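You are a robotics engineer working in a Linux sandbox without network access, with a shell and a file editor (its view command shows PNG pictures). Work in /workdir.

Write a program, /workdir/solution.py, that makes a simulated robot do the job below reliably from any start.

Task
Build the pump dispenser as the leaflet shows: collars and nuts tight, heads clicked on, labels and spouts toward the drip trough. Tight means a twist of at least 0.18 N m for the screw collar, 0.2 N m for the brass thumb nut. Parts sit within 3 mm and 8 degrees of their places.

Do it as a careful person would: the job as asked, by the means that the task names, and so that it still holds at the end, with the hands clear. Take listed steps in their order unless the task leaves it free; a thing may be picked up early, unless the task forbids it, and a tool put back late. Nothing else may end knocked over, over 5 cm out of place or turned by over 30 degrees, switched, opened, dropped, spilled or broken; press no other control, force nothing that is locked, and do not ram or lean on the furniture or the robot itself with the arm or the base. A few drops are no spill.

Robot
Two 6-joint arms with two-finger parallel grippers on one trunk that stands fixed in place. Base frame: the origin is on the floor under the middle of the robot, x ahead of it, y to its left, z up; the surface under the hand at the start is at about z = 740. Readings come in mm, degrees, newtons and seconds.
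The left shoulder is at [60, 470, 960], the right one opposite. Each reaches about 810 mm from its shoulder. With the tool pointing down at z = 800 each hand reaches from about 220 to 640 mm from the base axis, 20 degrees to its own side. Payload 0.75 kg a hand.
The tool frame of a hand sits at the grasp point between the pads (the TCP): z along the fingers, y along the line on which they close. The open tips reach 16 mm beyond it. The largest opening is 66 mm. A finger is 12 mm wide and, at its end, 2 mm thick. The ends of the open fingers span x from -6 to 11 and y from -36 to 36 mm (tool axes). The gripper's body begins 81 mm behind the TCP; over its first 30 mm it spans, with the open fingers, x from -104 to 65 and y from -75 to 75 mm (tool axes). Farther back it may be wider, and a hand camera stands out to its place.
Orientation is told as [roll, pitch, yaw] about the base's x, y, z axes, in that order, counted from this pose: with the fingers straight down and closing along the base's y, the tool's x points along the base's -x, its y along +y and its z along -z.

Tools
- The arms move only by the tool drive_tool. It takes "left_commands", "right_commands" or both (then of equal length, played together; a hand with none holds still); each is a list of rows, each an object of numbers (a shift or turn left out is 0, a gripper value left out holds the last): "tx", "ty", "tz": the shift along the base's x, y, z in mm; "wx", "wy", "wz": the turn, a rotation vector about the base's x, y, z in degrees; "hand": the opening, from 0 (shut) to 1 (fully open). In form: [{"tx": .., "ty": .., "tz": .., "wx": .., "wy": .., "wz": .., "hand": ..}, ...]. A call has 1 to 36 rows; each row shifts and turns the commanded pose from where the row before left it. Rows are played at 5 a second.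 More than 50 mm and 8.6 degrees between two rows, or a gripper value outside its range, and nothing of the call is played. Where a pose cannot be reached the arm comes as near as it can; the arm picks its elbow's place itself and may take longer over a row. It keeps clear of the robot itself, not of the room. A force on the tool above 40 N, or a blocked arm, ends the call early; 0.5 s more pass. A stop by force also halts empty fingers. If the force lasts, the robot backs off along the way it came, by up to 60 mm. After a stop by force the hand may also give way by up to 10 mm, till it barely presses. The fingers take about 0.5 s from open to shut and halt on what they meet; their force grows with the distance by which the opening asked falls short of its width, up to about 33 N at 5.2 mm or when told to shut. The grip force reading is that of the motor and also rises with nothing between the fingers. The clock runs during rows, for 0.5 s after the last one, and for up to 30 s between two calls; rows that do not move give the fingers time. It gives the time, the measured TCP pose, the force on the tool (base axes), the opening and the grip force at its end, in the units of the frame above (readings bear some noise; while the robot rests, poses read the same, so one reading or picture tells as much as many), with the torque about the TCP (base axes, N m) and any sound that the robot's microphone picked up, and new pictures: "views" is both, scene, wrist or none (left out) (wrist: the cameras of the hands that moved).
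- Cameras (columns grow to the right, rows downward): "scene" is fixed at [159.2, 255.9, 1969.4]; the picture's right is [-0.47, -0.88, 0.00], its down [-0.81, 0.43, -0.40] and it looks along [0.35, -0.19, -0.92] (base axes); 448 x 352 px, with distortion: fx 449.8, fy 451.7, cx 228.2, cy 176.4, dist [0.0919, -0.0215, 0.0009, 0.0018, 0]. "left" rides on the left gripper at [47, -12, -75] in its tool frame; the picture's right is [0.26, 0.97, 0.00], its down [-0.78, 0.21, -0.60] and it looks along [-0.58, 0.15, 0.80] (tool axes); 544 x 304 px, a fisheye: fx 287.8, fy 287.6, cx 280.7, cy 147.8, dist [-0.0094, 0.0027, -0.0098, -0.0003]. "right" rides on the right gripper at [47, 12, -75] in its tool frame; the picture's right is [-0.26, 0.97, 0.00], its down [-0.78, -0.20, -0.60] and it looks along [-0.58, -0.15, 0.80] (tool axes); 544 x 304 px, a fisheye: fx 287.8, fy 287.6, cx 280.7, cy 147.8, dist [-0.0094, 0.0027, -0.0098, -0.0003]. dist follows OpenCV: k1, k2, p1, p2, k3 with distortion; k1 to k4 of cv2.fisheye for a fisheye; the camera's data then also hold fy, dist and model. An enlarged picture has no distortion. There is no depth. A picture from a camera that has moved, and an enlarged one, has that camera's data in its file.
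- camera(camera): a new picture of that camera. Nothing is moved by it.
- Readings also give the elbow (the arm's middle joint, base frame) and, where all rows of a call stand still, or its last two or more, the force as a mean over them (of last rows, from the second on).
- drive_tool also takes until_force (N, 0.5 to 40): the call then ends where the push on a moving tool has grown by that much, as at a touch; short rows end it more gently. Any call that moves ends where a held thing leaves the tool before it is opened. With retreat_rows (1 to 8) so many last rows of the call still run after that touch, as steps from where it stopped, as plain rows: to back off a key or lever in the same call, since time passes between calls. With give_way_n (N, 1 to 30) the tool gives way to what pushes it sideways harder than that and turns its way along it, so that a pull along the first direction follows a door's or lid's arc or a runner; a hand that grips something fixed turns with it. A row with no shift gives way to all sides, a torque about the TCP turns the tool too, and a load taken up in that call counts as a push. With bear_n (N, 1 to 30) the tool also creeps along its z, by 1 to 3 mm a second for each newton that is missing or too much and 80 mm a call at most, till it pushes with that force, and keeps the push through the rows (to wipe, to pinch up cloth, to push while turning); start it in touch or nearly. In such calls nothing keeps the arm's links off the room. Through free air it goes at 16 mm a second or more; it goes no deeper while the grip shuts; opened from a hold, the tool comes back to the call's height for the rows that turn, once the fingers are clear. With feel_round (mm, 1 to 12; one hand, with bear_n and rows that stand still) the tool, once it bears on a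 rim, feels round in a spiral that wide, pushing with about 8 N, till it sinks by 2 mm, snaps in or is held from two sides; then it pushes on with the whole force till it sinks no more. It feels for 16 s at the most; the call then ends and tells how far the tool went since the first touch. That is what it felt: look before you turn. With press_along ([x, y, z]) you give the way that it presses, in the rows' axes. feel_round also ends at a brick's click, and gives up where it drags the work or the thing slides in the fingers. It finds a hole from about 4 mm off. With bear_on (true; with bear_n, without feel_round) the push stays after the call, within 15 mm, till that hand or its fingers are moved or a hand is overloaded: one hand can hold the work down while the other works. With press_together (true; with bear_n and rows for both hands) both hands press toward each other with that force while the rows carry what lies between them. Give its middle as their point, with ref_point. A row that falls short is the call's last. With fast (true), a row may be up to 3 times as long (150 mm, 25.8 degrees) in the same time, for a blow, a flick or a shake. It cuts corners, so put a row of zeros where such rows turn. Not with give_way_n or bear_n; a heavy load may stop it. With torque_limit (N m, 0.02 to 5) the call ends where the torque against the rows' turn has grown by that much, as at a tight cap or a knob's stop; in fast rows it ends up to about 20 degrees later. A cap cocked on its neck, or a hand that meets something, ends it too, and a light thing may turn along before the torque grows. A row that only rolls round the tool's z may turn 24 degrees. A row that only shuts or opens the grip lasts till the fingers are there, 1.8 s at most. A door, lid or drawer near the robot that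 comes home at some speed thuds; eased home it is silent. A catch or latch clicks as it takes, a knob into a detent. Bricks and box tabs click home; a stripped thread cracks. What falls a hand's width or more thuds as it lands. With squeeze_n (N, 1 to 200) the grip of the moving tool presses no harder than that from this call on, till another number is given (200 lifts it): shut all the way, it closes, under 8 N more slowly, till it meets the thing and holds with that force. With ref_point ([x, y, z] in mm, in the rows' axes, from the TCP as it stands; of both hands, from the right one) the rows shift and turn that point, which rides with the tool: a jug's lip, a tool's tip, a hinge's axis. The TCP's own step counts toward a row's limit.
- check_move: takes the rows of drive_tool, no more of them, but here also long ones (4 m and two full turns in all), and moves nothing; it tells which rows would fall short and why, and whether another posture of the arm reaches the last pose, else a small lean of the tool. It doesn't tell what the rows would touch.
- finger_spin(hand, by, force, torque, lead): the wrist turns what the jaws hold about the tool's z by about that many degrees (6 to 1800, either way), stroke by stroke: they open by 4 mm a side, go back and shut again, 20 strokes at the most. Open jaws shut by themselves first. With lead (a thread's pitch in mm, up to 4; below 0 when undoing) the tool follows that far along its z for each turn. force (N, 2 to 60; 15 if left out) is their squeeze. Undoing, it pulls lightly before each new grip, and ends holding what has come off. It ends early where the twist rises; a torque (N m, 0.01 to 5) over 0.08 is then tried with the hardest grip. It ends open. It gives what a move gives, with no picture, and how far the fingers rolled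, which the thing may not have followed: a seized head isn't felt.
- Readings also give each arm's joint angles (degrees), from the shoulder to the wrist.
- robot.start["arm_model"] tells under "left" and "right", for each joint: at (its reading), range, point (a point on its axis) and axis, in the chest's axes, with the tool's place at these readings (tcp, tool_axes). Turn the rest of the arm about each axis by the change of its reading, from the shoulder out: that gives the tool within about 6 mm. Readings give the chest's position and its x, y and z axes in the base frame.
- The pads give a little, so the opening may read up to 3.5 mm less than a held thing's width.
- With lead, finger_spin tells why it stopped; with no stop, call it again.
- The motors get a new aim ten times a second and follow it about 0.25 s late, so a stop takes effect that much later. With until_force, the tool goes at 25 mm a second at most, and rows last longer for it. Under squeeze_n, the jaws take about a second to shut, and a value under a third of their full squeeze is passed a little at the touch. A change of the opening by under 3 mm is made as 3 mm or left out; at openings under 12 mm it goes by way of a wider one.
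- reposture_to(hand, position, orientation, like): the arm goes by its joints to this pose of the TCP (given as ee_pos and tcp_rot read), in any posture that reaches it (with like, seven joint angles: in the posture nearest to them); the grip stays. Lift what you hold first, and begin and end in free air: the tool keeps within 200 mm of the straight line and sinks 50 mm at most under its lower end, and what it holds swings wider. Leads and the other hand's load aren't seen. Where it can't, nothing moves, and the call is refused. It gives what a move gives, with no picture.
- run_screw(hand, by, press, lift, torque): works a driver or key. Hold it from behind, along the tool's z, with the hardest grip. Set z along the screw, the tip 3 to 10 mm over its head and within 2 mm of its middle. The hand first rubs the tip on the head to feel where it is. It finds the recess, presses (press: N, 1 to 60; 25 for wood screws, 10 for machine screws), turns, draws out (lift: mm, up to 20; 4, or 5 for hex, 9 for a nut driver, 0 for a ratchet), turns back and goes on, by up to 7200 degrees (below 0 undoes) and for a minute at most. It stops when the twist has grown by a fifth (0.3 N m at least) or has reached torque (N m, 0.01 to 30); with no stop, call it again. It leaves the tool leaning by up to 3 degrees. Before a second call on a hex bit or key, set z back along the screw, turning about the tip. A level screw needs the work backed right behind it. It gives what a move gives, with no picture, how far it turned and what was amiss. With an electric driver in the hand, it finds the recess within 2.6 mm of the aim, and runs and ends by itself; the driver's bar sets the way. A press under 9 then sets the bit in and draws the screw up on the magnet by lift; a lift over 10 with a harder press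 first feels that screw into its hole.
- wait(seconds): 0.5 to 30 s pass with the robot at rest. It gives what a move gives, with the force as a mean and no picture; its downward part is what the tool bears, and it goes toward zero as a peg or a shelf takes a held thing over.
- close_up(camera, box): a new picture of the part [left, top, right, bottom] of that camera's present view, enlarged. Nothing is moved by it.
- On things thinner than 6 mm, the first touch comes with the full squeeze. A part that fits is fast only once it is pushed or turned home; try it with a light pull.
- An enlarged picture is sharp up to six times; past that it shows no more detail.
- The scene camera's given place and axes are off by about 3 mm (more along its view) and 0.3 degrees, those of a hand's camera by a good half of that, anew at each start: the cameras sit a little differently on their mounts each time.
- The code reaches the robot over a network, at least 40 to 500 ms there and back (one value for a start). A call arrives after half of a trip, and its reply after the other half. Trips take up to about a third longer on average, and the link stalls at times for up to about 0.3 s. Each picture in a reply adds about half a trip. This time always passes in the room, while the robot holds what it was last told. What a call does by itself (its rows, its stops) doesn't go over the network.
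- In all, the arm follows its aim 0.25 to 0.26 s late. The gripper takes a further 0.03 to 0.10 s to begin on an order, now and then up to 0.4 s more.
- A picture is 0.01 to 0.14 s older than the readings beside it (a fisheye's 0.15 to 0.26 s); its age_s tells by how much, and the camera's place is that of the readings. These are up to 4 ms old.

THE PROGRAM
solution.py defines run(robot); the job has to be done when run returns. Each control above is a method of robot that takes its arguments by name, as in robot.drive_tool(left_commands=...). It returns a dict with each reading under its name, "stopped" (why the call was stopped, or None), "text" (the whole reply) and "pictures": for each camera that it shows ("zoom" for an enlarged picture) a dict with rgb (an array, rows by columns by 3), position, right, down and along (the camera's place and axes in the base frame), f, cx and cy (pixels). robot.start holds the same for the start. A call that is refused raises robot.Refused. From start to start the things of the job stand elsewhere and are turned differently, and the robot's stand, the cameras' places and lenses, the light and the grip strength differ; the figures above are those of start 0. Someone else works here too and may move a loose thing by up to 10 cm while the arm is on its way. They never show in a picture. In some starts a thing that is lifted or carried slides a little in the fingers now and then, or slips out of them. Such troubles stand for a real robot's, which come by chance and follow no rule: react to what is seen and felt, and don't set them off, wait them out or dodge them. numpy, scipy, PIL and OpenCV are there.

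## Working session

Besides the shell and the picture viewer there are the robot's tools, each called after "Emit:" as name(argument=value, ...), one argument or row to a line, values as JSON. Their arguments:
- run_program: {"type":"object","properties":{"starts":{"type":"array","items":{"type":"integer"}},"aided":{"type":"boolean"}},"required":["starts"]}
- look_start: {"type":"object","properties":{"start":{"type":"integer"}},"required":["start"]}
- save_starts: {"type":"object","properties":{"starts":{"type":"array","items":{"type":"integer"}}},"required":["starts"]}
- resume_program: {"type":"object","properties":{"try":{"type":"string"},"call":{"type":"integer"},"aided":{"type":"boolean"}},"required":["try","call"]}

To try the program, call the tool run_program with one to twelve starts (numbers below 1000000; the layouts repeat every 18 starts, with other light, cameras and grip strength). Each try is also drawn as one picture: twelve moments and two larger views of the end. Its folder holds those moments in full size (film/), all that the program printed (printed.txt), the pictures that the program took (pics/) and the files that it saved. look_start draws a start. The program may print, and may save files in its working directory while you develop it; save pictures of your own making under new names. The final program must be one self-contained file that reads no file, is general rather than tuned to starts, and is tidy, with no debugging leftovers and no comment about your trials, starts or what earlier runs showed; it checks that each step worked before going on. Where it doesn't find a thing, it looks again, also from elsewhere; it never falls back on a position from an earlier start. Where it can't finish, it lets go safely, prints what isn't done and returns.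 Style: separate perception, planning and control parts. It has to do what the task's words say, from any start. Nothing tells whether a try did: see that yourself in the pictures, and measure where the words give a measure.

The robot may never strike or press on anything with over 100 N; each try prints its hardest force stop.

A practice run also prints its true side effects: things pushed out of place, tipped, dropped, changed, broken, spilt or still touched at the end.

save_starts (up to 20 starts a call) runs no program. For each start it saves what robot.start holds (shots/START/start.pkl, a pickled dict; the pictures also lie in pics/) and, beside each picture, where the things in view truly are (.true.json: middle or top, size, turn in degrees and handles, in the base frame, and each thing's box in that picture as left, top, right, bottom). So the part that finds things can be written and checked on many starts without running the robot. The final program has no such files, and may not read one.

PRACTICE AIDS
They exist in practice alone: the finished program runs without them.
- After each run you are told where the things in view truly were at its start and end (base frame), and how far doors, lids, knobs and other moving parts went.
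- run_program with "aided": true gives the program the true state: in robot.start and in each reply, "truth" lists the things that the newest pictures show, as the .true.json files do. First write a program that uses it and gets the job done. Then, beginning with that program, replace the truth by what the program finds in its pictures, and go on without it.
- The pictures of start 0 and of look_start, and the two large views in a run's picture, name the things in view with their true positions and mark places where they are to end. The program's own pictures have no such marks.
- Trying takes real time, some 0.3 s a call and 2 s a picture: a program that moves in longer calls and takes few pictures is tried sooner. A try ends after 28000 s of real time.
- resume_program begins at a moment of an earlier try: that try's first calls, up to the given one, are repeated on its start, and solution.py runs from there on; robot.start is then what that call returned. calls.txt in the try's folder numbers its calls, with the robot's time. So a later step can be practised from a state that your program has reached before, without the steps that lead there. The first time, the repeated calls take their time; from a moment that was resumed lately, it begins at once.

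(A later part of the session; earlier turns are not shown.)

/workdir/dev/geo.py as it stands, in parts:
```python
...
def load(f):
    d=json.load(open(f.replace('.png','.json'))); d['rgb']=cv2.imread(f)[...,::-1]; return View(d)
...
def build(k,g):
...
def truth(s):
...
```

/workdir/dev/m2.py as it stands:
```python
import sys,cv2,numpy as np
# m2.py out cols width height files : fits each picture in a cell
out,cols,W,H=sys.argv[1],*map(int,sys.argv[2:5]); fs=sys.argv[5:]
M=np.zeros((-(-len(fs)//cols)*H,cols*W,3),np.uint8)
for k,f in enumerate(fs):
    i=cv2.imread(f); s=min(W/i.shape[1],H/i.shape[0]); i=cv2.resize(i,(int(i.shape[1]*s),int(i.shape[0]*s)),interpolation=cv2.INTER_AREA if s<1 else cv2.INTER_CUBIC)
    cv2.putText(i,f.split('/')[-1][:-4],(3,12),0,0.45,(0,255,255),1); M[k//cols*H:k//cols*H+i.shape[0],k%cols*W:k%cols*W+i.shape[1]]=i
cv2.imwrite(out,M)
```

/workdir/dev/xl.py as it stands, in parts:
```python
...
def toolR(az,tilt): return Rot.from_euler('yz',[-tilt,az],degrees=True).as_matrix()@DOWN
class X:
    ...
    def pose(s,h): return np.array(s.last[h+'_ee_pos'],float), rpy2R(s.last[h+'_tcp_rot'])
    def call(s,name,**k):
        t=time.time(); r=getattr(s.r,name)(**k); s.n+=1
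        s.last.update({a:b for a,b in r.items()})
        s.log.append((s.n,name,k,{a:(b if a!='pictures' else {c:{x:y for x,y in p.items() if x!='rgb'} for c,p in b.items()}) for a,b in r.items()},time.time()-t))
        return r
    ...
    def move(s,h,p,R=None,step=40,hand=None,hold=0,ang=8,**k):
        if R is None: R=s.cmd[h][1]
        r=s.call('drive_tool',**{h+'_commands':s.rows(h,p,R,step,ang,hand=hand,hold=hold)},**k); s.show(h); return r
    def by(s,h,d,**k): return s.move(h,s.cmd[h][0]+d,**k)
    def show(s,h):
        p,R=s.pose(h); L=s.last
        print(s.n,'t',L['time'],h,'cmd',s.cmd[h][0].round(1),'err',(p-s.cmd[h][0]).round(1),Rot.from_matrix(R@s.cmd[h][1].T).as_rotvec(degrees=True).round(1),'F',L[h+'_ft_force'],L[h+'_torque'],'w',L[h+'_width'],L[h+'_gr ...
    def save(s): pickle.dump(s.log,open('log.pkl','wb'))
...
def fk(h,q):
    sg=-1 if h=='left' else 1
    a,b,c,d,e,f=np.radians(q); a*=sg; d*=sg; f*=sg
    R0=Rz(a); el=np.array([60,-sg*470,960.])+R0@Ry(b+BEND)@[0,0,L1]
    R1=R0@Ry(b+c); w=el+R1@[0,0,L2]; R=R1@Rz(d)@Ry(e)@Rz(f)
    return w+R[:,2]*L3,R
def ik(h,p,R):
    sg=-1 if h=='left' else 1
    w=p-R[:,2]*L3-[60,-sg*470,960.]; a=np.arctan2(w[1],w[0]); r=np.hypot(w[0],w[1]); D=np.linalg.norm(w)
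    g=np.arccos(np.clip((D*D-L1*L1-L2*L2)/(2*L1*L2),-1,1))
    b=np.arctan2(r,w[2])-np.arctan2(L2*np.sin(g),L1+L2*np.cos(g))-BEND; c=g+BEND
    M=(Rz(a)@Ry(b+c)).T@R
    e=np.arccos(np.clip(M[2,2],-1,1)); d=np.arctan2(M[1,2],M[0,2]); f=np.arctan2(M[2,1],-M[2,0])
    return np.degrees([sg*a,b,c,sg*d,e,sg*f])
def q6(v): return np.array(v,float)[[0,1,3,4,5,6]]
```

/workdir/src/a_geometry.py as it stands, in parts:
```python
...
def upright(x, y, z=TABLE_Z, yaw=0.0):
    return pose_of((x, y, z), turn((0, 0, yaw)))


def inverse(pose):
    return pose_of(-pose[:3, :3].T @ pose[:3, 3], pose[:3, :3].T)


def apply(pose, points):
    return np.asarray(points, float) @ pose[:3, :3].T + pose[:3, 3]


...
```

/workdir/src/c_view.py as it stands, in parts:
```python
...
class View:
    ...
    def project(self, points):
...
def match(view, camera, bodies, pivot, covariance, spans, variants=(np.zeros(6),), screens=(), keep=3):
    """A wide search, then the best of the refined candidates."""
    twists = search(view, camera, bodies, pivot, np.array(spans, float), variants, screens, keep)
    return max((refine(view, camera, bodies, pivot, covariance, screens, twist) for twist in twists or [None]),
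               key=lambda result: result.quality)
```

```bash
cd /workdir && for s in $(seq 18 35); do mkdir -p keep/s$s; cp runs/00[89]_start$s/pics/* runs/00[89]_start$s/log.pkl keep/s$s/; done; ls keep/s31
cat > dev/pano.py <<'E'
exec(open('/workdir/dev/geo.py').read())
def pano(s):
    tiles=[load(f) for f in sorted(glob.glob(f'keep/s{s}/*zoom.png'))]; C=tiles[0].pose
    P=apply(inverse(C),list(itertools.product((215,850),(-540,600),(740,890)))); uv=P[:,:2]/P[:,2:]; f=np.median([t.focal[0] for t in tiles])
    lo=uv.min(0); size=((uv.max(0)-lo)*f).astype(int); im=np.zeros((size[1],size[0],3),np.uint8)
    for t in tiles:
        k=f/t.focal[0]; cv2.warpAffine(t.rgb,np.c_[np.eye(2)*k,-lo*f-k*t.centre],tuple(size),im,cv2.INTER_LINEAR,cv2.BORDER_TRANSPARENT)
    return im
if __name__=='__main__':
    ims=[]
    for s in (19,20,25,31,32,33):
        im=pano(s); print(im.shape,[cv2.imread(f).shape[:2] for f in sorted(glob.glob(f'keep/s{s}/*zoom.png'))]); cv2.imwrite(f'view/p{s}.png',im[...,::-1])
E
python dev/pano.py && python dev/m2.py view/a.png 3 660 600 view/p??.png
```

```text
000_left.json
000_left.png
000_right.json
000_right.png
000_scene.json
000_scene.png
001_scene.json
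001_scene.png
002_zoom.json
002_zoom.png
003_zoom.json
003_zoom.png
004_zoom.json
004_zoom.png
005_zoom.json
005_zoom.png
006_zoom.json
006_zoom.png
007_zoom.json
007_zoom.png
008_zoom.json
008_zoom.png
009_zoom.json
009_zoom.png
log.pkl
(997, 1286, 3) [(352, 448), (352, 448), (352, 448), (352, 448), (352, 448), (352, 448), (352, 448), (352, 448)]
(1078, 927, 3) [(352, 448), (352, 448), (352, 448), (352, 448), (352, 448), (352, 448), (352, 448), (352, 448)]
(886, 1264, 3) [(352, 448), (352, 448), (352, 448), (352, 448), (352, 448), (352, 448), (352, 448), (352, 448)]
(929, 1136, 3) [(352, 448), (352, 448), (352, 448), (352, 448), (352, 448), (352, 448), (352, 448), (352, 448)]
(1003, 1281, 3) [(352, 448), (352, 448), (352, 448), (352, 448), (352, 448), (352, 448), (352, 448), (352, 448)]
(821, 1244, 3) [(352, 448), (352, 448), (352, 448), (352, 448), (352, 448), (352, 448), (352, 448), (352, 448)]
```

View /workdir/view/a.png

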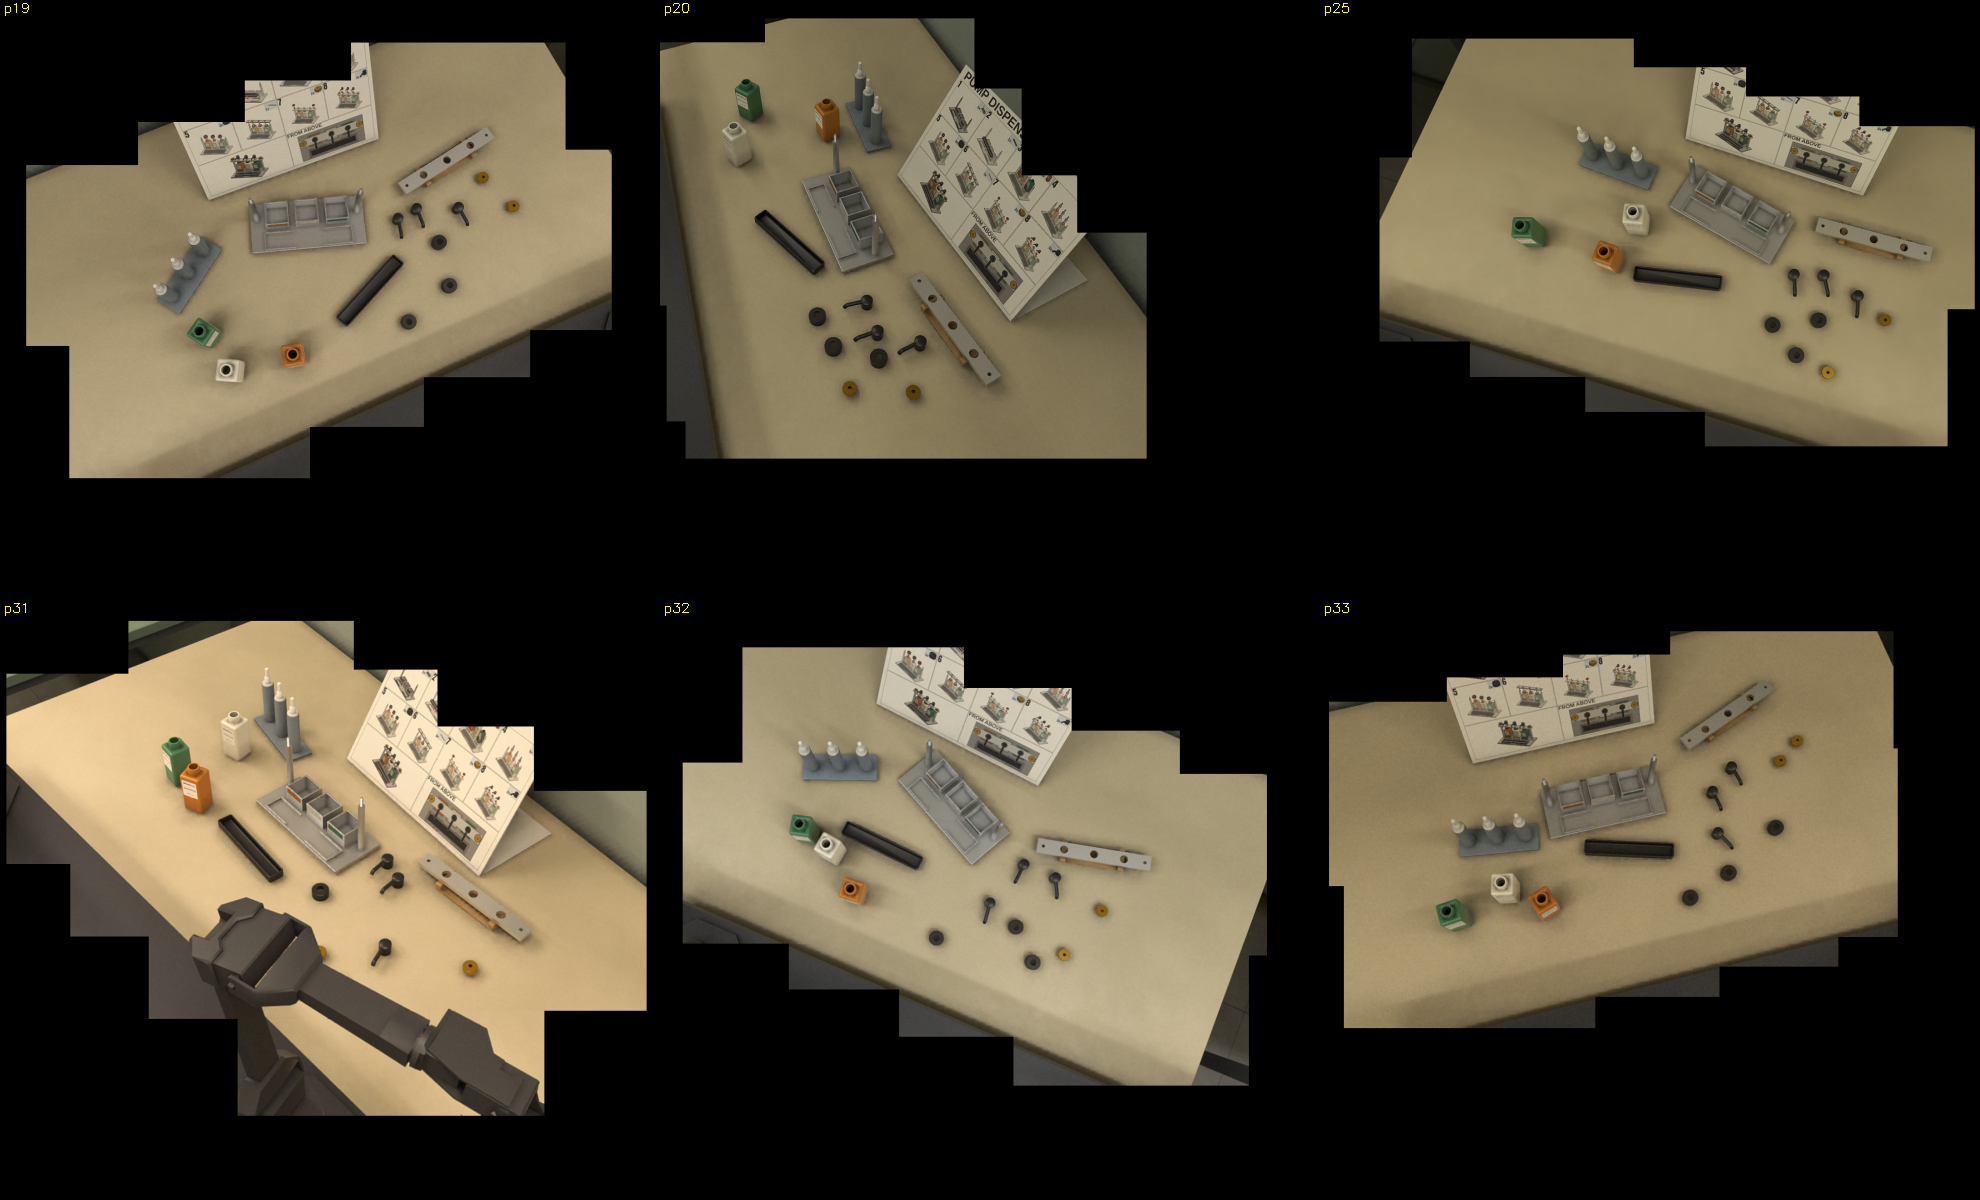

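```bash
cd /workdir && cat > dev/t4.py <<'E'
exec(open('/workdir/dev/geo.py').read())
from scipy.optimize import least_squares
v=load('keep/r003/001_zoom.png'); px=np.array([(63,190),(446,15),(493,267),(167,433)])/1.25
def f(p):
    x,y,yaw,w,h,l=p; l=np.radians(l); P=[(h*np.sin(l),w,h*np.cos(l)),(h*np.sin(l),-w,h*np.cos(l)),(0,-w,0),(0,w,0)]
    return (v.project(apply(inverse(v.pose)@upright(x,y,740,yaw),P))-px).ravel()
r=least_squares(f,[700,0,0,200,290,20]); print(r.x,r.fun)
G=pickle.load(open('dev/G2.pkl','rb'))
pts={'stand':[(-32,y,8) for y in range(-80,81,10)]+[(40,100,8),(40,-100,8)],'rack':[(0,y,z) for y in(-60,0,60) for z in(20,40,60)]+[(20,y,7) for y in(-30,30)],'bar':[(x,y,8) for x in(-8,8) for y in(-90,-33,33,90)],
'flask':[(x,y,92) for x in(-15,15) for y in(-15,15)],'trough':[(0,y,10) for y in range(-80,81,20)],'collar':[(x,y,17) for x in(-8,8) for y in(-8,8)],'head':[(0,0,15),(0,5,15),(0,-5,15),(-25,0,18)],'nut':[(x,y,14) for x in(-6,6) for y in(-6,6)]}
out={}
for s in range(18,36):
    tiles=[load(f) for f in sorted(glob.glob(f'keep/s{s}/*zoom.png'))]
    tab=np.median(np.concatenate([t.rgb.reshape(-1,3)[::50] for t in tiles[:4]]),0); print(s,tiles[0].pose[:3,3],tab,load(f'keep/s{s}/001_scene.png').focal)
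    n=0
    for k,P in truth(s):
        t=min(tiles,key=lambda t:np.linalg.norm(t.project(apply(inverse(t.pose),P[:3,3]+[0,0,30]))-t.size/2))
        m=match(t,t.pose,[(build(k,G[k]),P)],P[:3,3],np.diag([9,9,.1,.1,.1,2])**2,[[18,0,0,0,0,0],[0,18,0,0,0,0]])
        p=np.clip(t.project(apply(inverse(t.pose)@m.motion@P,pts[k])).round().astype(int),0,t.size-1)
        c=np.log((np.median(t.rgb[p[:,1],p[:,0]],0)+10)/(tab+10)); c=[c[1],c[0]-c[1],c[2]-c[1],m.quality]
        if k=='flask': k='orange' if c[1]>.2 else 'green' if c[1]<-.25 else 'white'
        out.setdefault(k,[]).append(c)
for k,c in out.items(): print(k,len(c),np.median(c,0),np.min(c,0),np.max(c,0))
E
python dev/t4.py
```

```text
[734.11 -81.79   1.82 209.64 299.5   29.87] [ 0.37 -0.06 -0.15 -0.06  0.11 -0.05 -0.37  0.19]
18 [ 229.  -192.5 1937.5] [180. 167. 134.] [337.8 339.2]
19 [ 271.1  166.9 1864.6] [163. 145. 111.] [390.4 392. ]
20 [ 292.7 -747.1 1935.3] [126. 114.  85.] [444.5 446.3]
21 [ 291.7  321.5 1824.3] [135. 124.  94.] [403.9 405.6]
22 [ 265.9  294.5 1823.2] [183. 165. 125.] [372.5 374.1]
23 [ 227.  -323.5 1781.2] [163. 147. 113.] [335.5 336.9]
24 [ 286.4 -319.6 1793.1] [143. 130. 103.] [323.2 324.5]
25 [ 259.8 -151.  1870.8] [151. 136.  97.] [354.8 356.2]
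26 [ 186.8 -260.9 2146.4] [148. 139. 107.] [453.8 455.7]
27 [   35.5 -1082.8  2139.3] [143. 127.  96.] [465.7 467.6]
28 [ 221.2   84.1 1860.2] [169. 150. 108.] [361.8 363.3]
29 [ 278.6  232.2 1830.2] [212. 194. 149.] [436.1 437.9]
30 [ 323.5  335.4 1842. ] [151. 141. 112.] [376.5 378. ]
31 [-301.6 -992.6 2084.7] [206. 176. 129.] [465.7 467.6]
32 [ 281.9   79.7 1880.6] [177. 162. 129.] [330.3 331.7]
33 [ 150.1  176.1 1881.8] [153. 135.  97.] [430.9 432.7]
34 [ 249.4  226.7 1874.1] [167. 151. 118.] [412.9 414.6]
35 [ 142.  -292.  2174.8] [176. 162. 130.] [465.7 467.6]
stand 18 [-0.12 -0.06  0.15  0.75] [-0.19 -0.07  0.15  0.68] [-0.02 -0.04  0.17  0.79]
trough 18 [-0.99 -0.05  0.18  0.94] [-1.24 -0.08  0.13  0.76] [-0.68 -0.03  0.22  0.97]
orange 18 [-0.38  0.36 -0.54  0.81] [-0.46  0.33 -0.7   0.72] [-0.31  0.39 -0.45  0.92]
white 18 [ 0.21 -0.04  0.09  0.75] [ 0.16 -0.05  0.08  0.66] [ 0.29 -0.03  0.12  0.86]
green 18 [-0.31 -0.47 -0.11  0.83] [-0.46 -0.49 -0.14  0.72] [-0.21 -0.39 -0.06  0.9 ]
bar 18 [-0.05 -0.05  0.13  0.78] [-0.16 -0.06  0.12  0.74] [ 0.   -0.05  0.14  0.93]
collar 54 [-1.06 -0.05  0.16  0.93] [-1.44 -0.08  0.09  0.11] [-0.63 -0.01  0.2   0.96]
head 54 [-1.03 -0.05  0.16  0.95] [-1.14 -0.09  0.12  0.9 ] [-0.78 -0.02  0.2   0.96]
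nut 18 [-0.43  0.19 -0.84  0.74] [-0.56  0.15 -1.02  0.59] [ 0.    0.22 -0.79  0.91]
rack 18 [-0.47 -0.12  0.19  0.7 ] [-0.59 -0.14  0.18  0.66] [-0.38 -0.1   0.23  0.73]
```

```bash
cd /workdir && cat dev/xl.py - > solution.py <<'E'
def run(robot):
    np.set_printoptions(suppress=True,linewidth=200)
    x=X(robot); h='left'
    x.cmd[h]=(x.cmd[h][0],toolR(0,0))
    def e(tag=''): print('   ',tag,'qerr',(q6(x.last[h+'_joint angles'])-ik(h,*x.cmd[h])).round(2))
    x.move('right',[300,-450,1040],toolR(0,0))
    c=np.array([582,130.]); a=np.radians(23); R=np.array([[np.cos(a),-np.sin(a)],[np.sin(a),np.cos(a)]]); p=c+R@[23,-66]
    x.move(h,[*(p-[30,-20]),930],toolR(-34,30),hand=0.)
    x.move(h,[*p,830],toolR(-34,36),step=20,views='wrist',hold=2)
    x.move(h,[*p,772],step=10,views='both',hold=2)
    for i in range(4): x.by(h,[-34,20,0],step=10,views='both',hold=1)
    x.by(h,[20,-12,0]); x.by(h,[0,0,170])
    x.move(h,[350,0,930],toolR(-50,0)); x.move(h,[350,0,800]); e()
    x.move(h,[350,0,780],step=10); e()
    for i in range(5):
        x.by(h,[0,0,-14],step=7,hold=4); e('press')
    x.move(h,[350,0,850]); e()
    def probe(tag):
        x.show(h); e(tag)
        q=ik(h,*x.cmd[h])
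        x.move(h,*fk(h,q+2),step=8,hold=1); e('+'); x.move(h,*fk(h,q),step=8,hold=1); e('-')
    probe('before')
    r=x.call('finger_spin',hand=h,by=60); print(r['text'][:500]); 
    x.cmd[h]=(x.cmd[h][0],Rot.from_euler('z',round(x.last[h+'_tcp_rot'][2])+50,degrees=True).as_matrix()@x.cmd[h][1])
    probe('spin')
    r=x.call('reposture_to',hand=h,position=[350,20,880],orientation=[0,0,-50]); print(r['text'][:200])
    x.cmd[h]=(np.array([350,20,880.]),toolR(-50,0)); probe('reposture')
    x.save()
E
```

```text
(no output)
```

Emit:
run_program(
  starts=[9],
  aided=true,
)

```text
start 9: the program ran to its end; ended at 54 s after 27 calls; force stops 1, the hardest at 48 N; side effects: none; picture: runs/010_start9/film.png
truly, at the start (base frame, mm): dispenser stand middle [582.0, 130.0, 812.0], turned -67.0 degrees; drip trough middle [382.0, 137.0, 749.0], turned -73.0 degrees; shampoo flask middle [349.0, 281.0, 793.0], turned -77.0 degrees; dip tube middle [657.0, 476.0, 821.0], turned -118.0 degrees; conditioner flask middle [443.0, 349.0, 793.0], turned -111.0 degrees; dip tube middle [629.0, 423.0, 821.0], turned -118.0 degrees; body wash flask middle [332.0, 439.0, 793.0], turned -79.0 degrees; dip tube middle [600.0, 370.0, 821.0], turned -118.0 degrees; locking bar middle [630.0, -169.0, 762.0], turned -97.0 degrees; screw collar middle [362.0, -54.0, 748.0], turned -98.0 degrees; pump head middle [437.0, -49.0, 751.0], turned -62.0 degrees; screw collar middle [447.0, -113.0, 748.0], turned -117.0 degrees; pump head middle [540.0, -144.0, 751.0], turned -68.0 degrees; screw collar middle [423.0, -179.0, 748.0], turned -59.0 degrees; pump head middle [488.0, -241.0, 751.0], turned -124.0 degrees; brass thumb nut middle [578.0, -329.0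, 747.0], turned -74.0 degrees
truly, at the end (base frame, mm): dispenser stand middle [482.0, 195.0, 812.0], turned -77.0 degrees; drip trough middle [382.0, 137.0, 749.0], turned -73.0 degrees; shampoo flask middle [349.0, 281.0, 793.0], turned -77.0 degrees; dip tube middle [657.0, 476.0, 821.0], turned -118.0 degrees; conditioner flask middle [443.0, 349.0, 793.0], turned -111.0 degrees; dip tube middle [629.0, 423.0, 821.0], turned -118.0 degrees; body wash flask middle [332.0, 439.0, 793.0], turned -79.0 degrees; dip tube middle [600.0, 370.0, 821.0], turned -118.0 degrees; locking bar middle [630.0, -169.0, 762.0], turned -97.0 degrees; screw collar middle [362.0, -54.0, 748.0], turned -98.0 degrees; pump head middle [437.0, -49.0, 751.0], turned -62.0 degrees; screw collar middle [447.0, -113.0, 748.0], turned -117.0 degrees; pump head middle [540.0, -144.0, 751.0], turned -68.0 degrees; screw collar middle [423.0, -179.0, 748.0], turned -59.0 degrees; pump head middle [488.0, -241.0, 751.0], turned -124.0 degrees; brass thumb nut middle [578.0, -329.0, 747.0], turned -74.0 degrees
19 t 36.8 left cmd [350.   0. 850.] err [-2.3  8.  21.8] [ 2.2  1.1 -0. ] F [-0.2, 0.2, -4.1] [0.01, -0.01, 0.02] w 0.0 0.0 
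     qerr [-0.12 -1.   -2.32 -0.3   5.82 -0.12]
19 t 36.8 left cmd [350.   0. 850.] err [-2.3  8.  21.8] [ 2.2  1.1 -0. ] F [-0.2, 0.2, -4.1] [0.01, -0.01, 0.02] w 0.0 0.0 
    before qerr [-0.12 -1.   -2.32 -0.3   5.82 -0.12]
20 t 39.0 left cmd [317.1   5.1 821.8] err [ 2.9 -1.2 42.6] [ 0.4 -0.1 -0.5] F [2.5, -2.1, 1.8] [0.08, 0.03, -0.12] w 0.0 0.1 
    + qerr [-0.12 -1.9  -4.72 -0.4   6.92 -0.32]
21 t 41.2 left cmd [350.   0. 850.] err [-6.8 -0.9 26.5] [ 2.1  1.1 -0.2] F [-0.3, 0.3, -2.4] [0.03, 0.1, 0.15] w 0.0 0.1 
    - qerr [ 0.68  0.1  -5.32 -0.2   7.62  0.48]
time: 43.5
left_ee_pos: [343.2, -0.9, 876.5]
left_tcp_rot: [0.5, 2.3, -50.2]
left_ft_force: [-0.6, -0.4, -3.1]
left_mean force: [-0.53, 0.14, -2.82]
left_torque: [0.01, 0.05, 0.08]
left_width: 0.0
left_gripper_force: 0.1
left_joint angles: [59.0, 47.3, 0.0, 51.0, -0.2, 84.1, 8.8]
left_elbow: [194.1, 246.0, 1120.0]
right_ee_pos: [299.0, -447.5, 1048.0]
right_tcp_rot: [0.8, -0.1, 0.2]
right_ft_force: [1.4, 0.7, 0.4]
right_mean force: [1.3, 0.38, 0.77]
right_torque: [-0.06, 0.05, 0.01]
right_width:
22 t 43.5 left cmd [350.   0. 850.] err [-6.8 -0.9 26.5] [ 2.1  1.1 -0.2] F [-0.6, -0.4, -3.1] [0.01, 0.05, 0.08] w 0.0 0.1 the jaws are shut, and hold nothing
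    spin qerr [ 0.68  0.1  -5.32 -0.2   7.62  0.48]
23 t 45.6 left cmd [317.1   5.1 821.8] err [ 0.4 -1.1 39.5] [ 0.5  0.1 -0.5] F [1.7, -1.9, 0.8] [-0.08, -0.09, -0.08] w 0.0 0.0 
    + qerr [ 0.08 -1.9  -4.12 -0.2   6.52 -0.22]
24 t 47.9 left cmd [350.   0. 850.] err [-7.  -0.2 25.5] [ 2.2  1.3 -0.3] F [-0.9, 2.0, -4.0] [-0.03, 0.02, 0.09] w 0.0 0.1 
    - qerr [ 0.68  0.1  -5.12 -0.    7.52  0.38]
time: 49.1
left_ee_pos: [346.8, 22.5, 859.9]
left_tcp_rot: [0.2, 2.1, -49.9]
left_ft_force: [5.8, -12.0, -0.6]
left_torque: [0.09, -0.01, 0.05]
left_width: 0.0
left_gripper_force: 0.1
left_joint angle
25 t 49.1 left cmd [350.  20. 880.] err [ -3.2   2.5 -20.1] [1.7 1.2 0.1] F [5.8, -12.0, -0.6] [0.09, -0.01, 0.05] w 0.0 0.1 
    reposture qerr [ 0.1   2.    0.27  0.1  -0.17  0.1 ]
26 t 51.2 left cmd [318.1  23.7 852.4] err [ 3.6  2.8 -4.9] [ 0.4 -0.  -0.2] F [0.3, -1.2, 1.9] [-0.06, -0.09, -0.08] w 0.0 0.0 
    + qerr [-0.4   0.5   0.07 -0.3  -0.17 -0.6 ]
27 t 53.4 left cmd [350.  20. 880.] err [ -7.1   5.5 -24.5] [2.8 1.7 0.1] F [-0.8, -0.4, -3.7] [0.02, 0.08, 0.1] w 0.0 0.0 
    - qerr [ 0.3   2.2   0.97 -0.    0.13  0.4 ]
```

```bash
cd /workdir && head -32 runs/010_start9/printed.txt | cut -c1-330; python dev/m2.py view/a.png 3 544 352 $(ls runs/010_start9/pics/00[4589]_{left,scene}.png 2>/dev/null| head -6)
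```

```text
1 t 2.5 right cmd [ 300. -450. 1040.] err [0.1 2.8 7.9] [0.7 0.  0. ] F [4.7, 1.0, 2.3] [-0.06, 0.1, -0.07] w 65.9 0.1 
2 t 4.8 left cmd [599.   98.2 930. ] err [-9.8 -0.2 -9.9] [ 1.2  1.7 -0.1] F [-10.6, 7.2, -1.9] [0.1, 0.11, 0.07] w 0.0 20.1 
3 t 7.3 left cmd [629.   78.2 830. ] err [-9.4 -0.9 -8.5] [ 1.4  1.9 -0.2] F [-13.6, 7.8, 1.0] [0.06, 0.06, 0.07] w 0.0 19.0 
4 t 9.8 left cmd [629.   78.2 772. ] err [1.5 2.2 9.1] [ 0.2 -0.   0.2] F [-8.6, 7.6, 9.7] [0.07, 0.21, -0.05] w 0.0 19.4 
5 t 11.8 left cmd [595.   98.2 772. ] err [10.7 -2.9 17.8] [-0.9 -2.2 -0.2] F [20.3, -13.1, 4.3] [0.18, 0.13, -0.17] w 0.0 19.6 
6 t 13.9 left cmd [561.  118.2 772. ] err [13.9 -4.7 18.5] [-1.  -2.3 -0.3] F [18.8, -11.7, 3.6] [0.15, 0.11, -0.17] w 0.0 19.4 
7 t 16.0 left cmd [527.  138.2 772. ] err [13.8 -5.6 19. ] [-1.3 -2.4 -0.2] F [17.5, -11.9, 4.2] [0.15, 0.17, -0.13] w 0.0 19.3 
8 t 18.1 left cmd [493.  158.2 772. ] err [14.5 -7.3 19.9] [-1.6 -2.4 -0.4] F [16.4, -13.6, 2.6] [0.24, 0.19, -0.07] w 0.0 19.1 
9 t 19.3 left cmd [513.  146.2 772. ] err [ 2.6 -0.8 13.7] [-0.4 -0.8 -0.1] F [-4.2, 3.0, 12.3] [0.04, 0.14, -0.03] w 0.0 19.5 
10 t 21.1 left cmd [513.  146.2 942. ] err [ -4.6   5.1 -19.4] [1.7 2.3 0.6] F [-0.5, 0.1, -3.8] [-0.02, -0.02, 0.03] w 0.0 19.0 
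11 t 23.1 left cmd [350.   0. 930.] err [-1.6 -0.1 -8.8] [ 1.3  0.5 -0.2] F [-7.7, 11.3, -1.7] [0.03, -0.07, -0.08] w 0.0 19.4 
12 t 24.7 left cmd [350.   0. 800.] err [-4.3  1.  -0.8] [ 0.8  0.4 -0.5] F [1.0, -2.1, 1.9] [0.08, -0.02, 0.0] w 0.0 19.6 
     qerr [ 0.38  0.17 -0.12 -0.1   0.95 -0.12]
13 t 25.9 left cmd [350.   0. 780.] err [-4.5  1.  -0.2] [ 0.8  0.4 -0.5] F [-0.3, -0.9, 2.8] [0.04, 0.04, 0.06] w 0.0 19.8 
     qerr [ 0.38  0.05 -0.02 -0.1   0.97 -0.12]
14 t 27.9 left cmd [350.   0. 766.] err [-3.5  1.4 -1.8] [ 0.8  0.4 -0.4] F [-0.3, -0.7, 2.1] [0.1, 0.0, 0.04] w 0.0 19.5 
    press qerr [ 0.28  0.37 -0.17 -0.1   0.9  -0.12]
15 t 29.9 left cmd [350.   0. 752.] err [-4.   1.8  7.9] [ 1.   0.6 -0.4] F [-4.8, 8.0, 13.8] [0.23, 0.16, 0.0] w 0.0 19.1 
    press qerr [ 0.28 -0.69 -0.16 -0.1   2.15 -0.12]
16 t 31.9 left cmd [350.   0. 738.] err [-4.   1.6 21.7] [ 1.   0.6 -0.4] F [-7.3, 12.8, 29.1] [0.48, 0.27, 0.04] w 0.0 19.9 
    press qerr [ 0.28 -2.23  0.02 -0.1   3.31 -0.12]
17 t 33.1 left cmd [350.   0. 724.] err [-0.5  3.7 36.4] [ 1.1  0.4 -0.1] F [-0.4, 0.6, 0.8] [0.13, 0.0, 0.01] w 0.0 0.0 stopped in row 3 (left hand): the force on the tool passed its limit at 48 N (the readings are from after the stop); the commanded pose is now the measured one
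    press qerr [-0.12 -3.94  0.26 -0.3   4.78 -0.12]
18 t 35.2 left cmd [350.   0. 710.] err [ 0.1  1.7 50.2] [ 0.6  0.1 -0.2] F [-6.9, 11.0, 12.5] [0.19, 0.05, -0.03] w 0.0 0.0 
    press qerr [-0.02 -5.54  0.86 -0.3   5.37 -0.12]
19 t 36.8 left cmd [350.   0. 850.] err [-2.3  8.  21.8] [ 2.2  1.1 -0. ] F [-0.2, 0.2, -4.1] [0.01, -0.01, 0.02] w 0.0 0.0 
     qerr [-0.12 -1.   -2.32 -0.3   5.82 -0.12]
19 t 36.8 left cmd [350.   0. 850.] err [-2.3  8.  21.8] [ 2.2  1.1 -0. ] F [-0.2, 0.2, -4.1] [0.01, -0.01, 0.02] w 0.0 0.0 
    before qerr [-0.12 -1.   -2.32 -0.3   5.82 -0.12]
20 t 39.0 left cmd [317.1   5.1 821.8] err [ 2.9 -1.2 42.6] [ 0.4 -0.1 -0.5] F [2.5, -2.1, 1.8] [0.08, 0.03, -0.12] w 0.0 0.1 
    + qerr [-0.12 -1.9  -4.72 -0.4   6.92 -0.32]
21 t 41.2 left cmd [350.   0. 850.] err [-6.8 -0.9 26.5] [ 2.1  1.1 -0.2] F [-0.3, 0.3, -2.4] [0.03, 0.1, 0.15] w 0.0 0.1 
```

View /workdir/view/a.png

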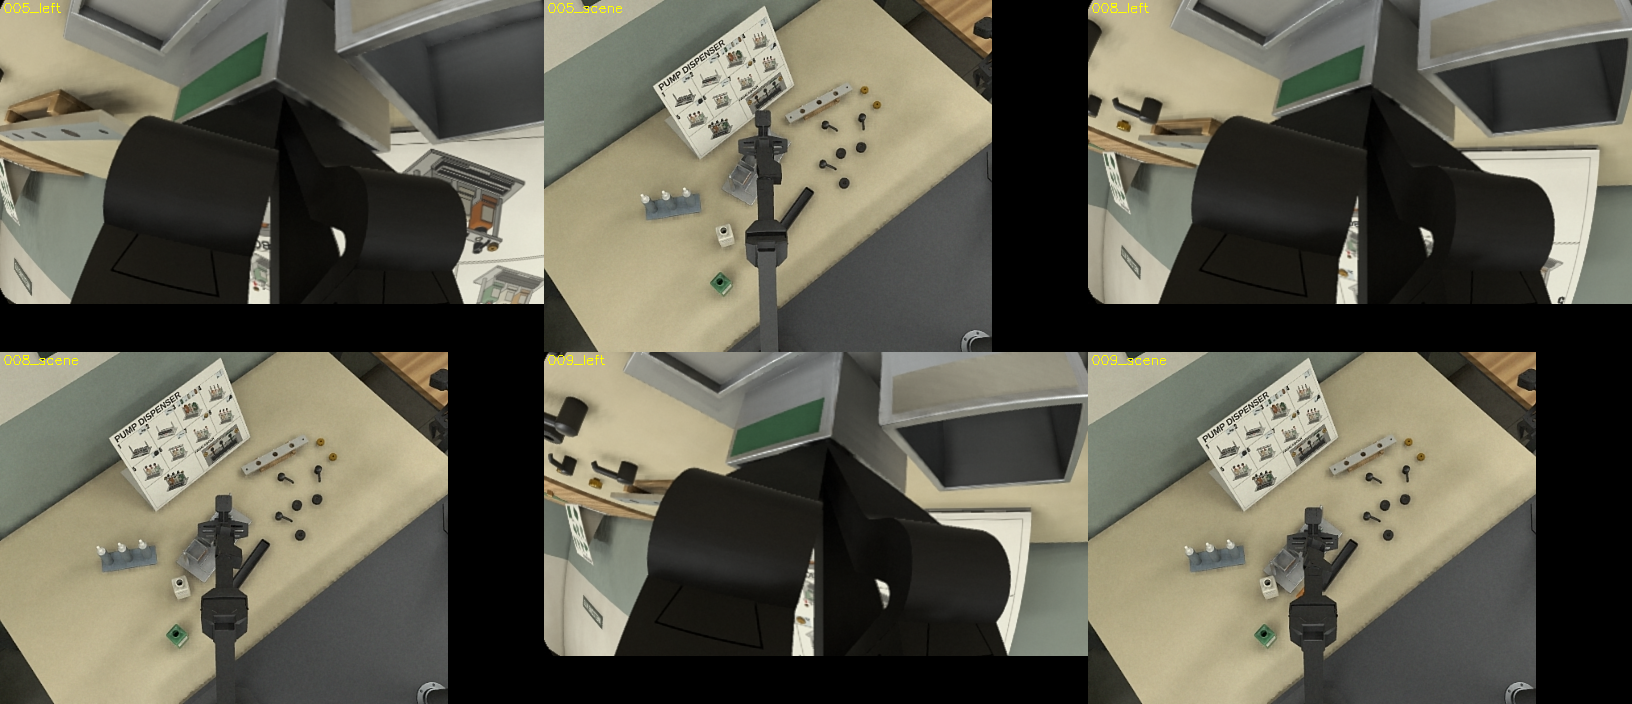

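```bash
cd /workdir
python dev/m2.py view/a.png 4 480 480 keep/r007/0{17,22,29,32,35,42,49,39}_zoom.png
```

```text
(no output)
```

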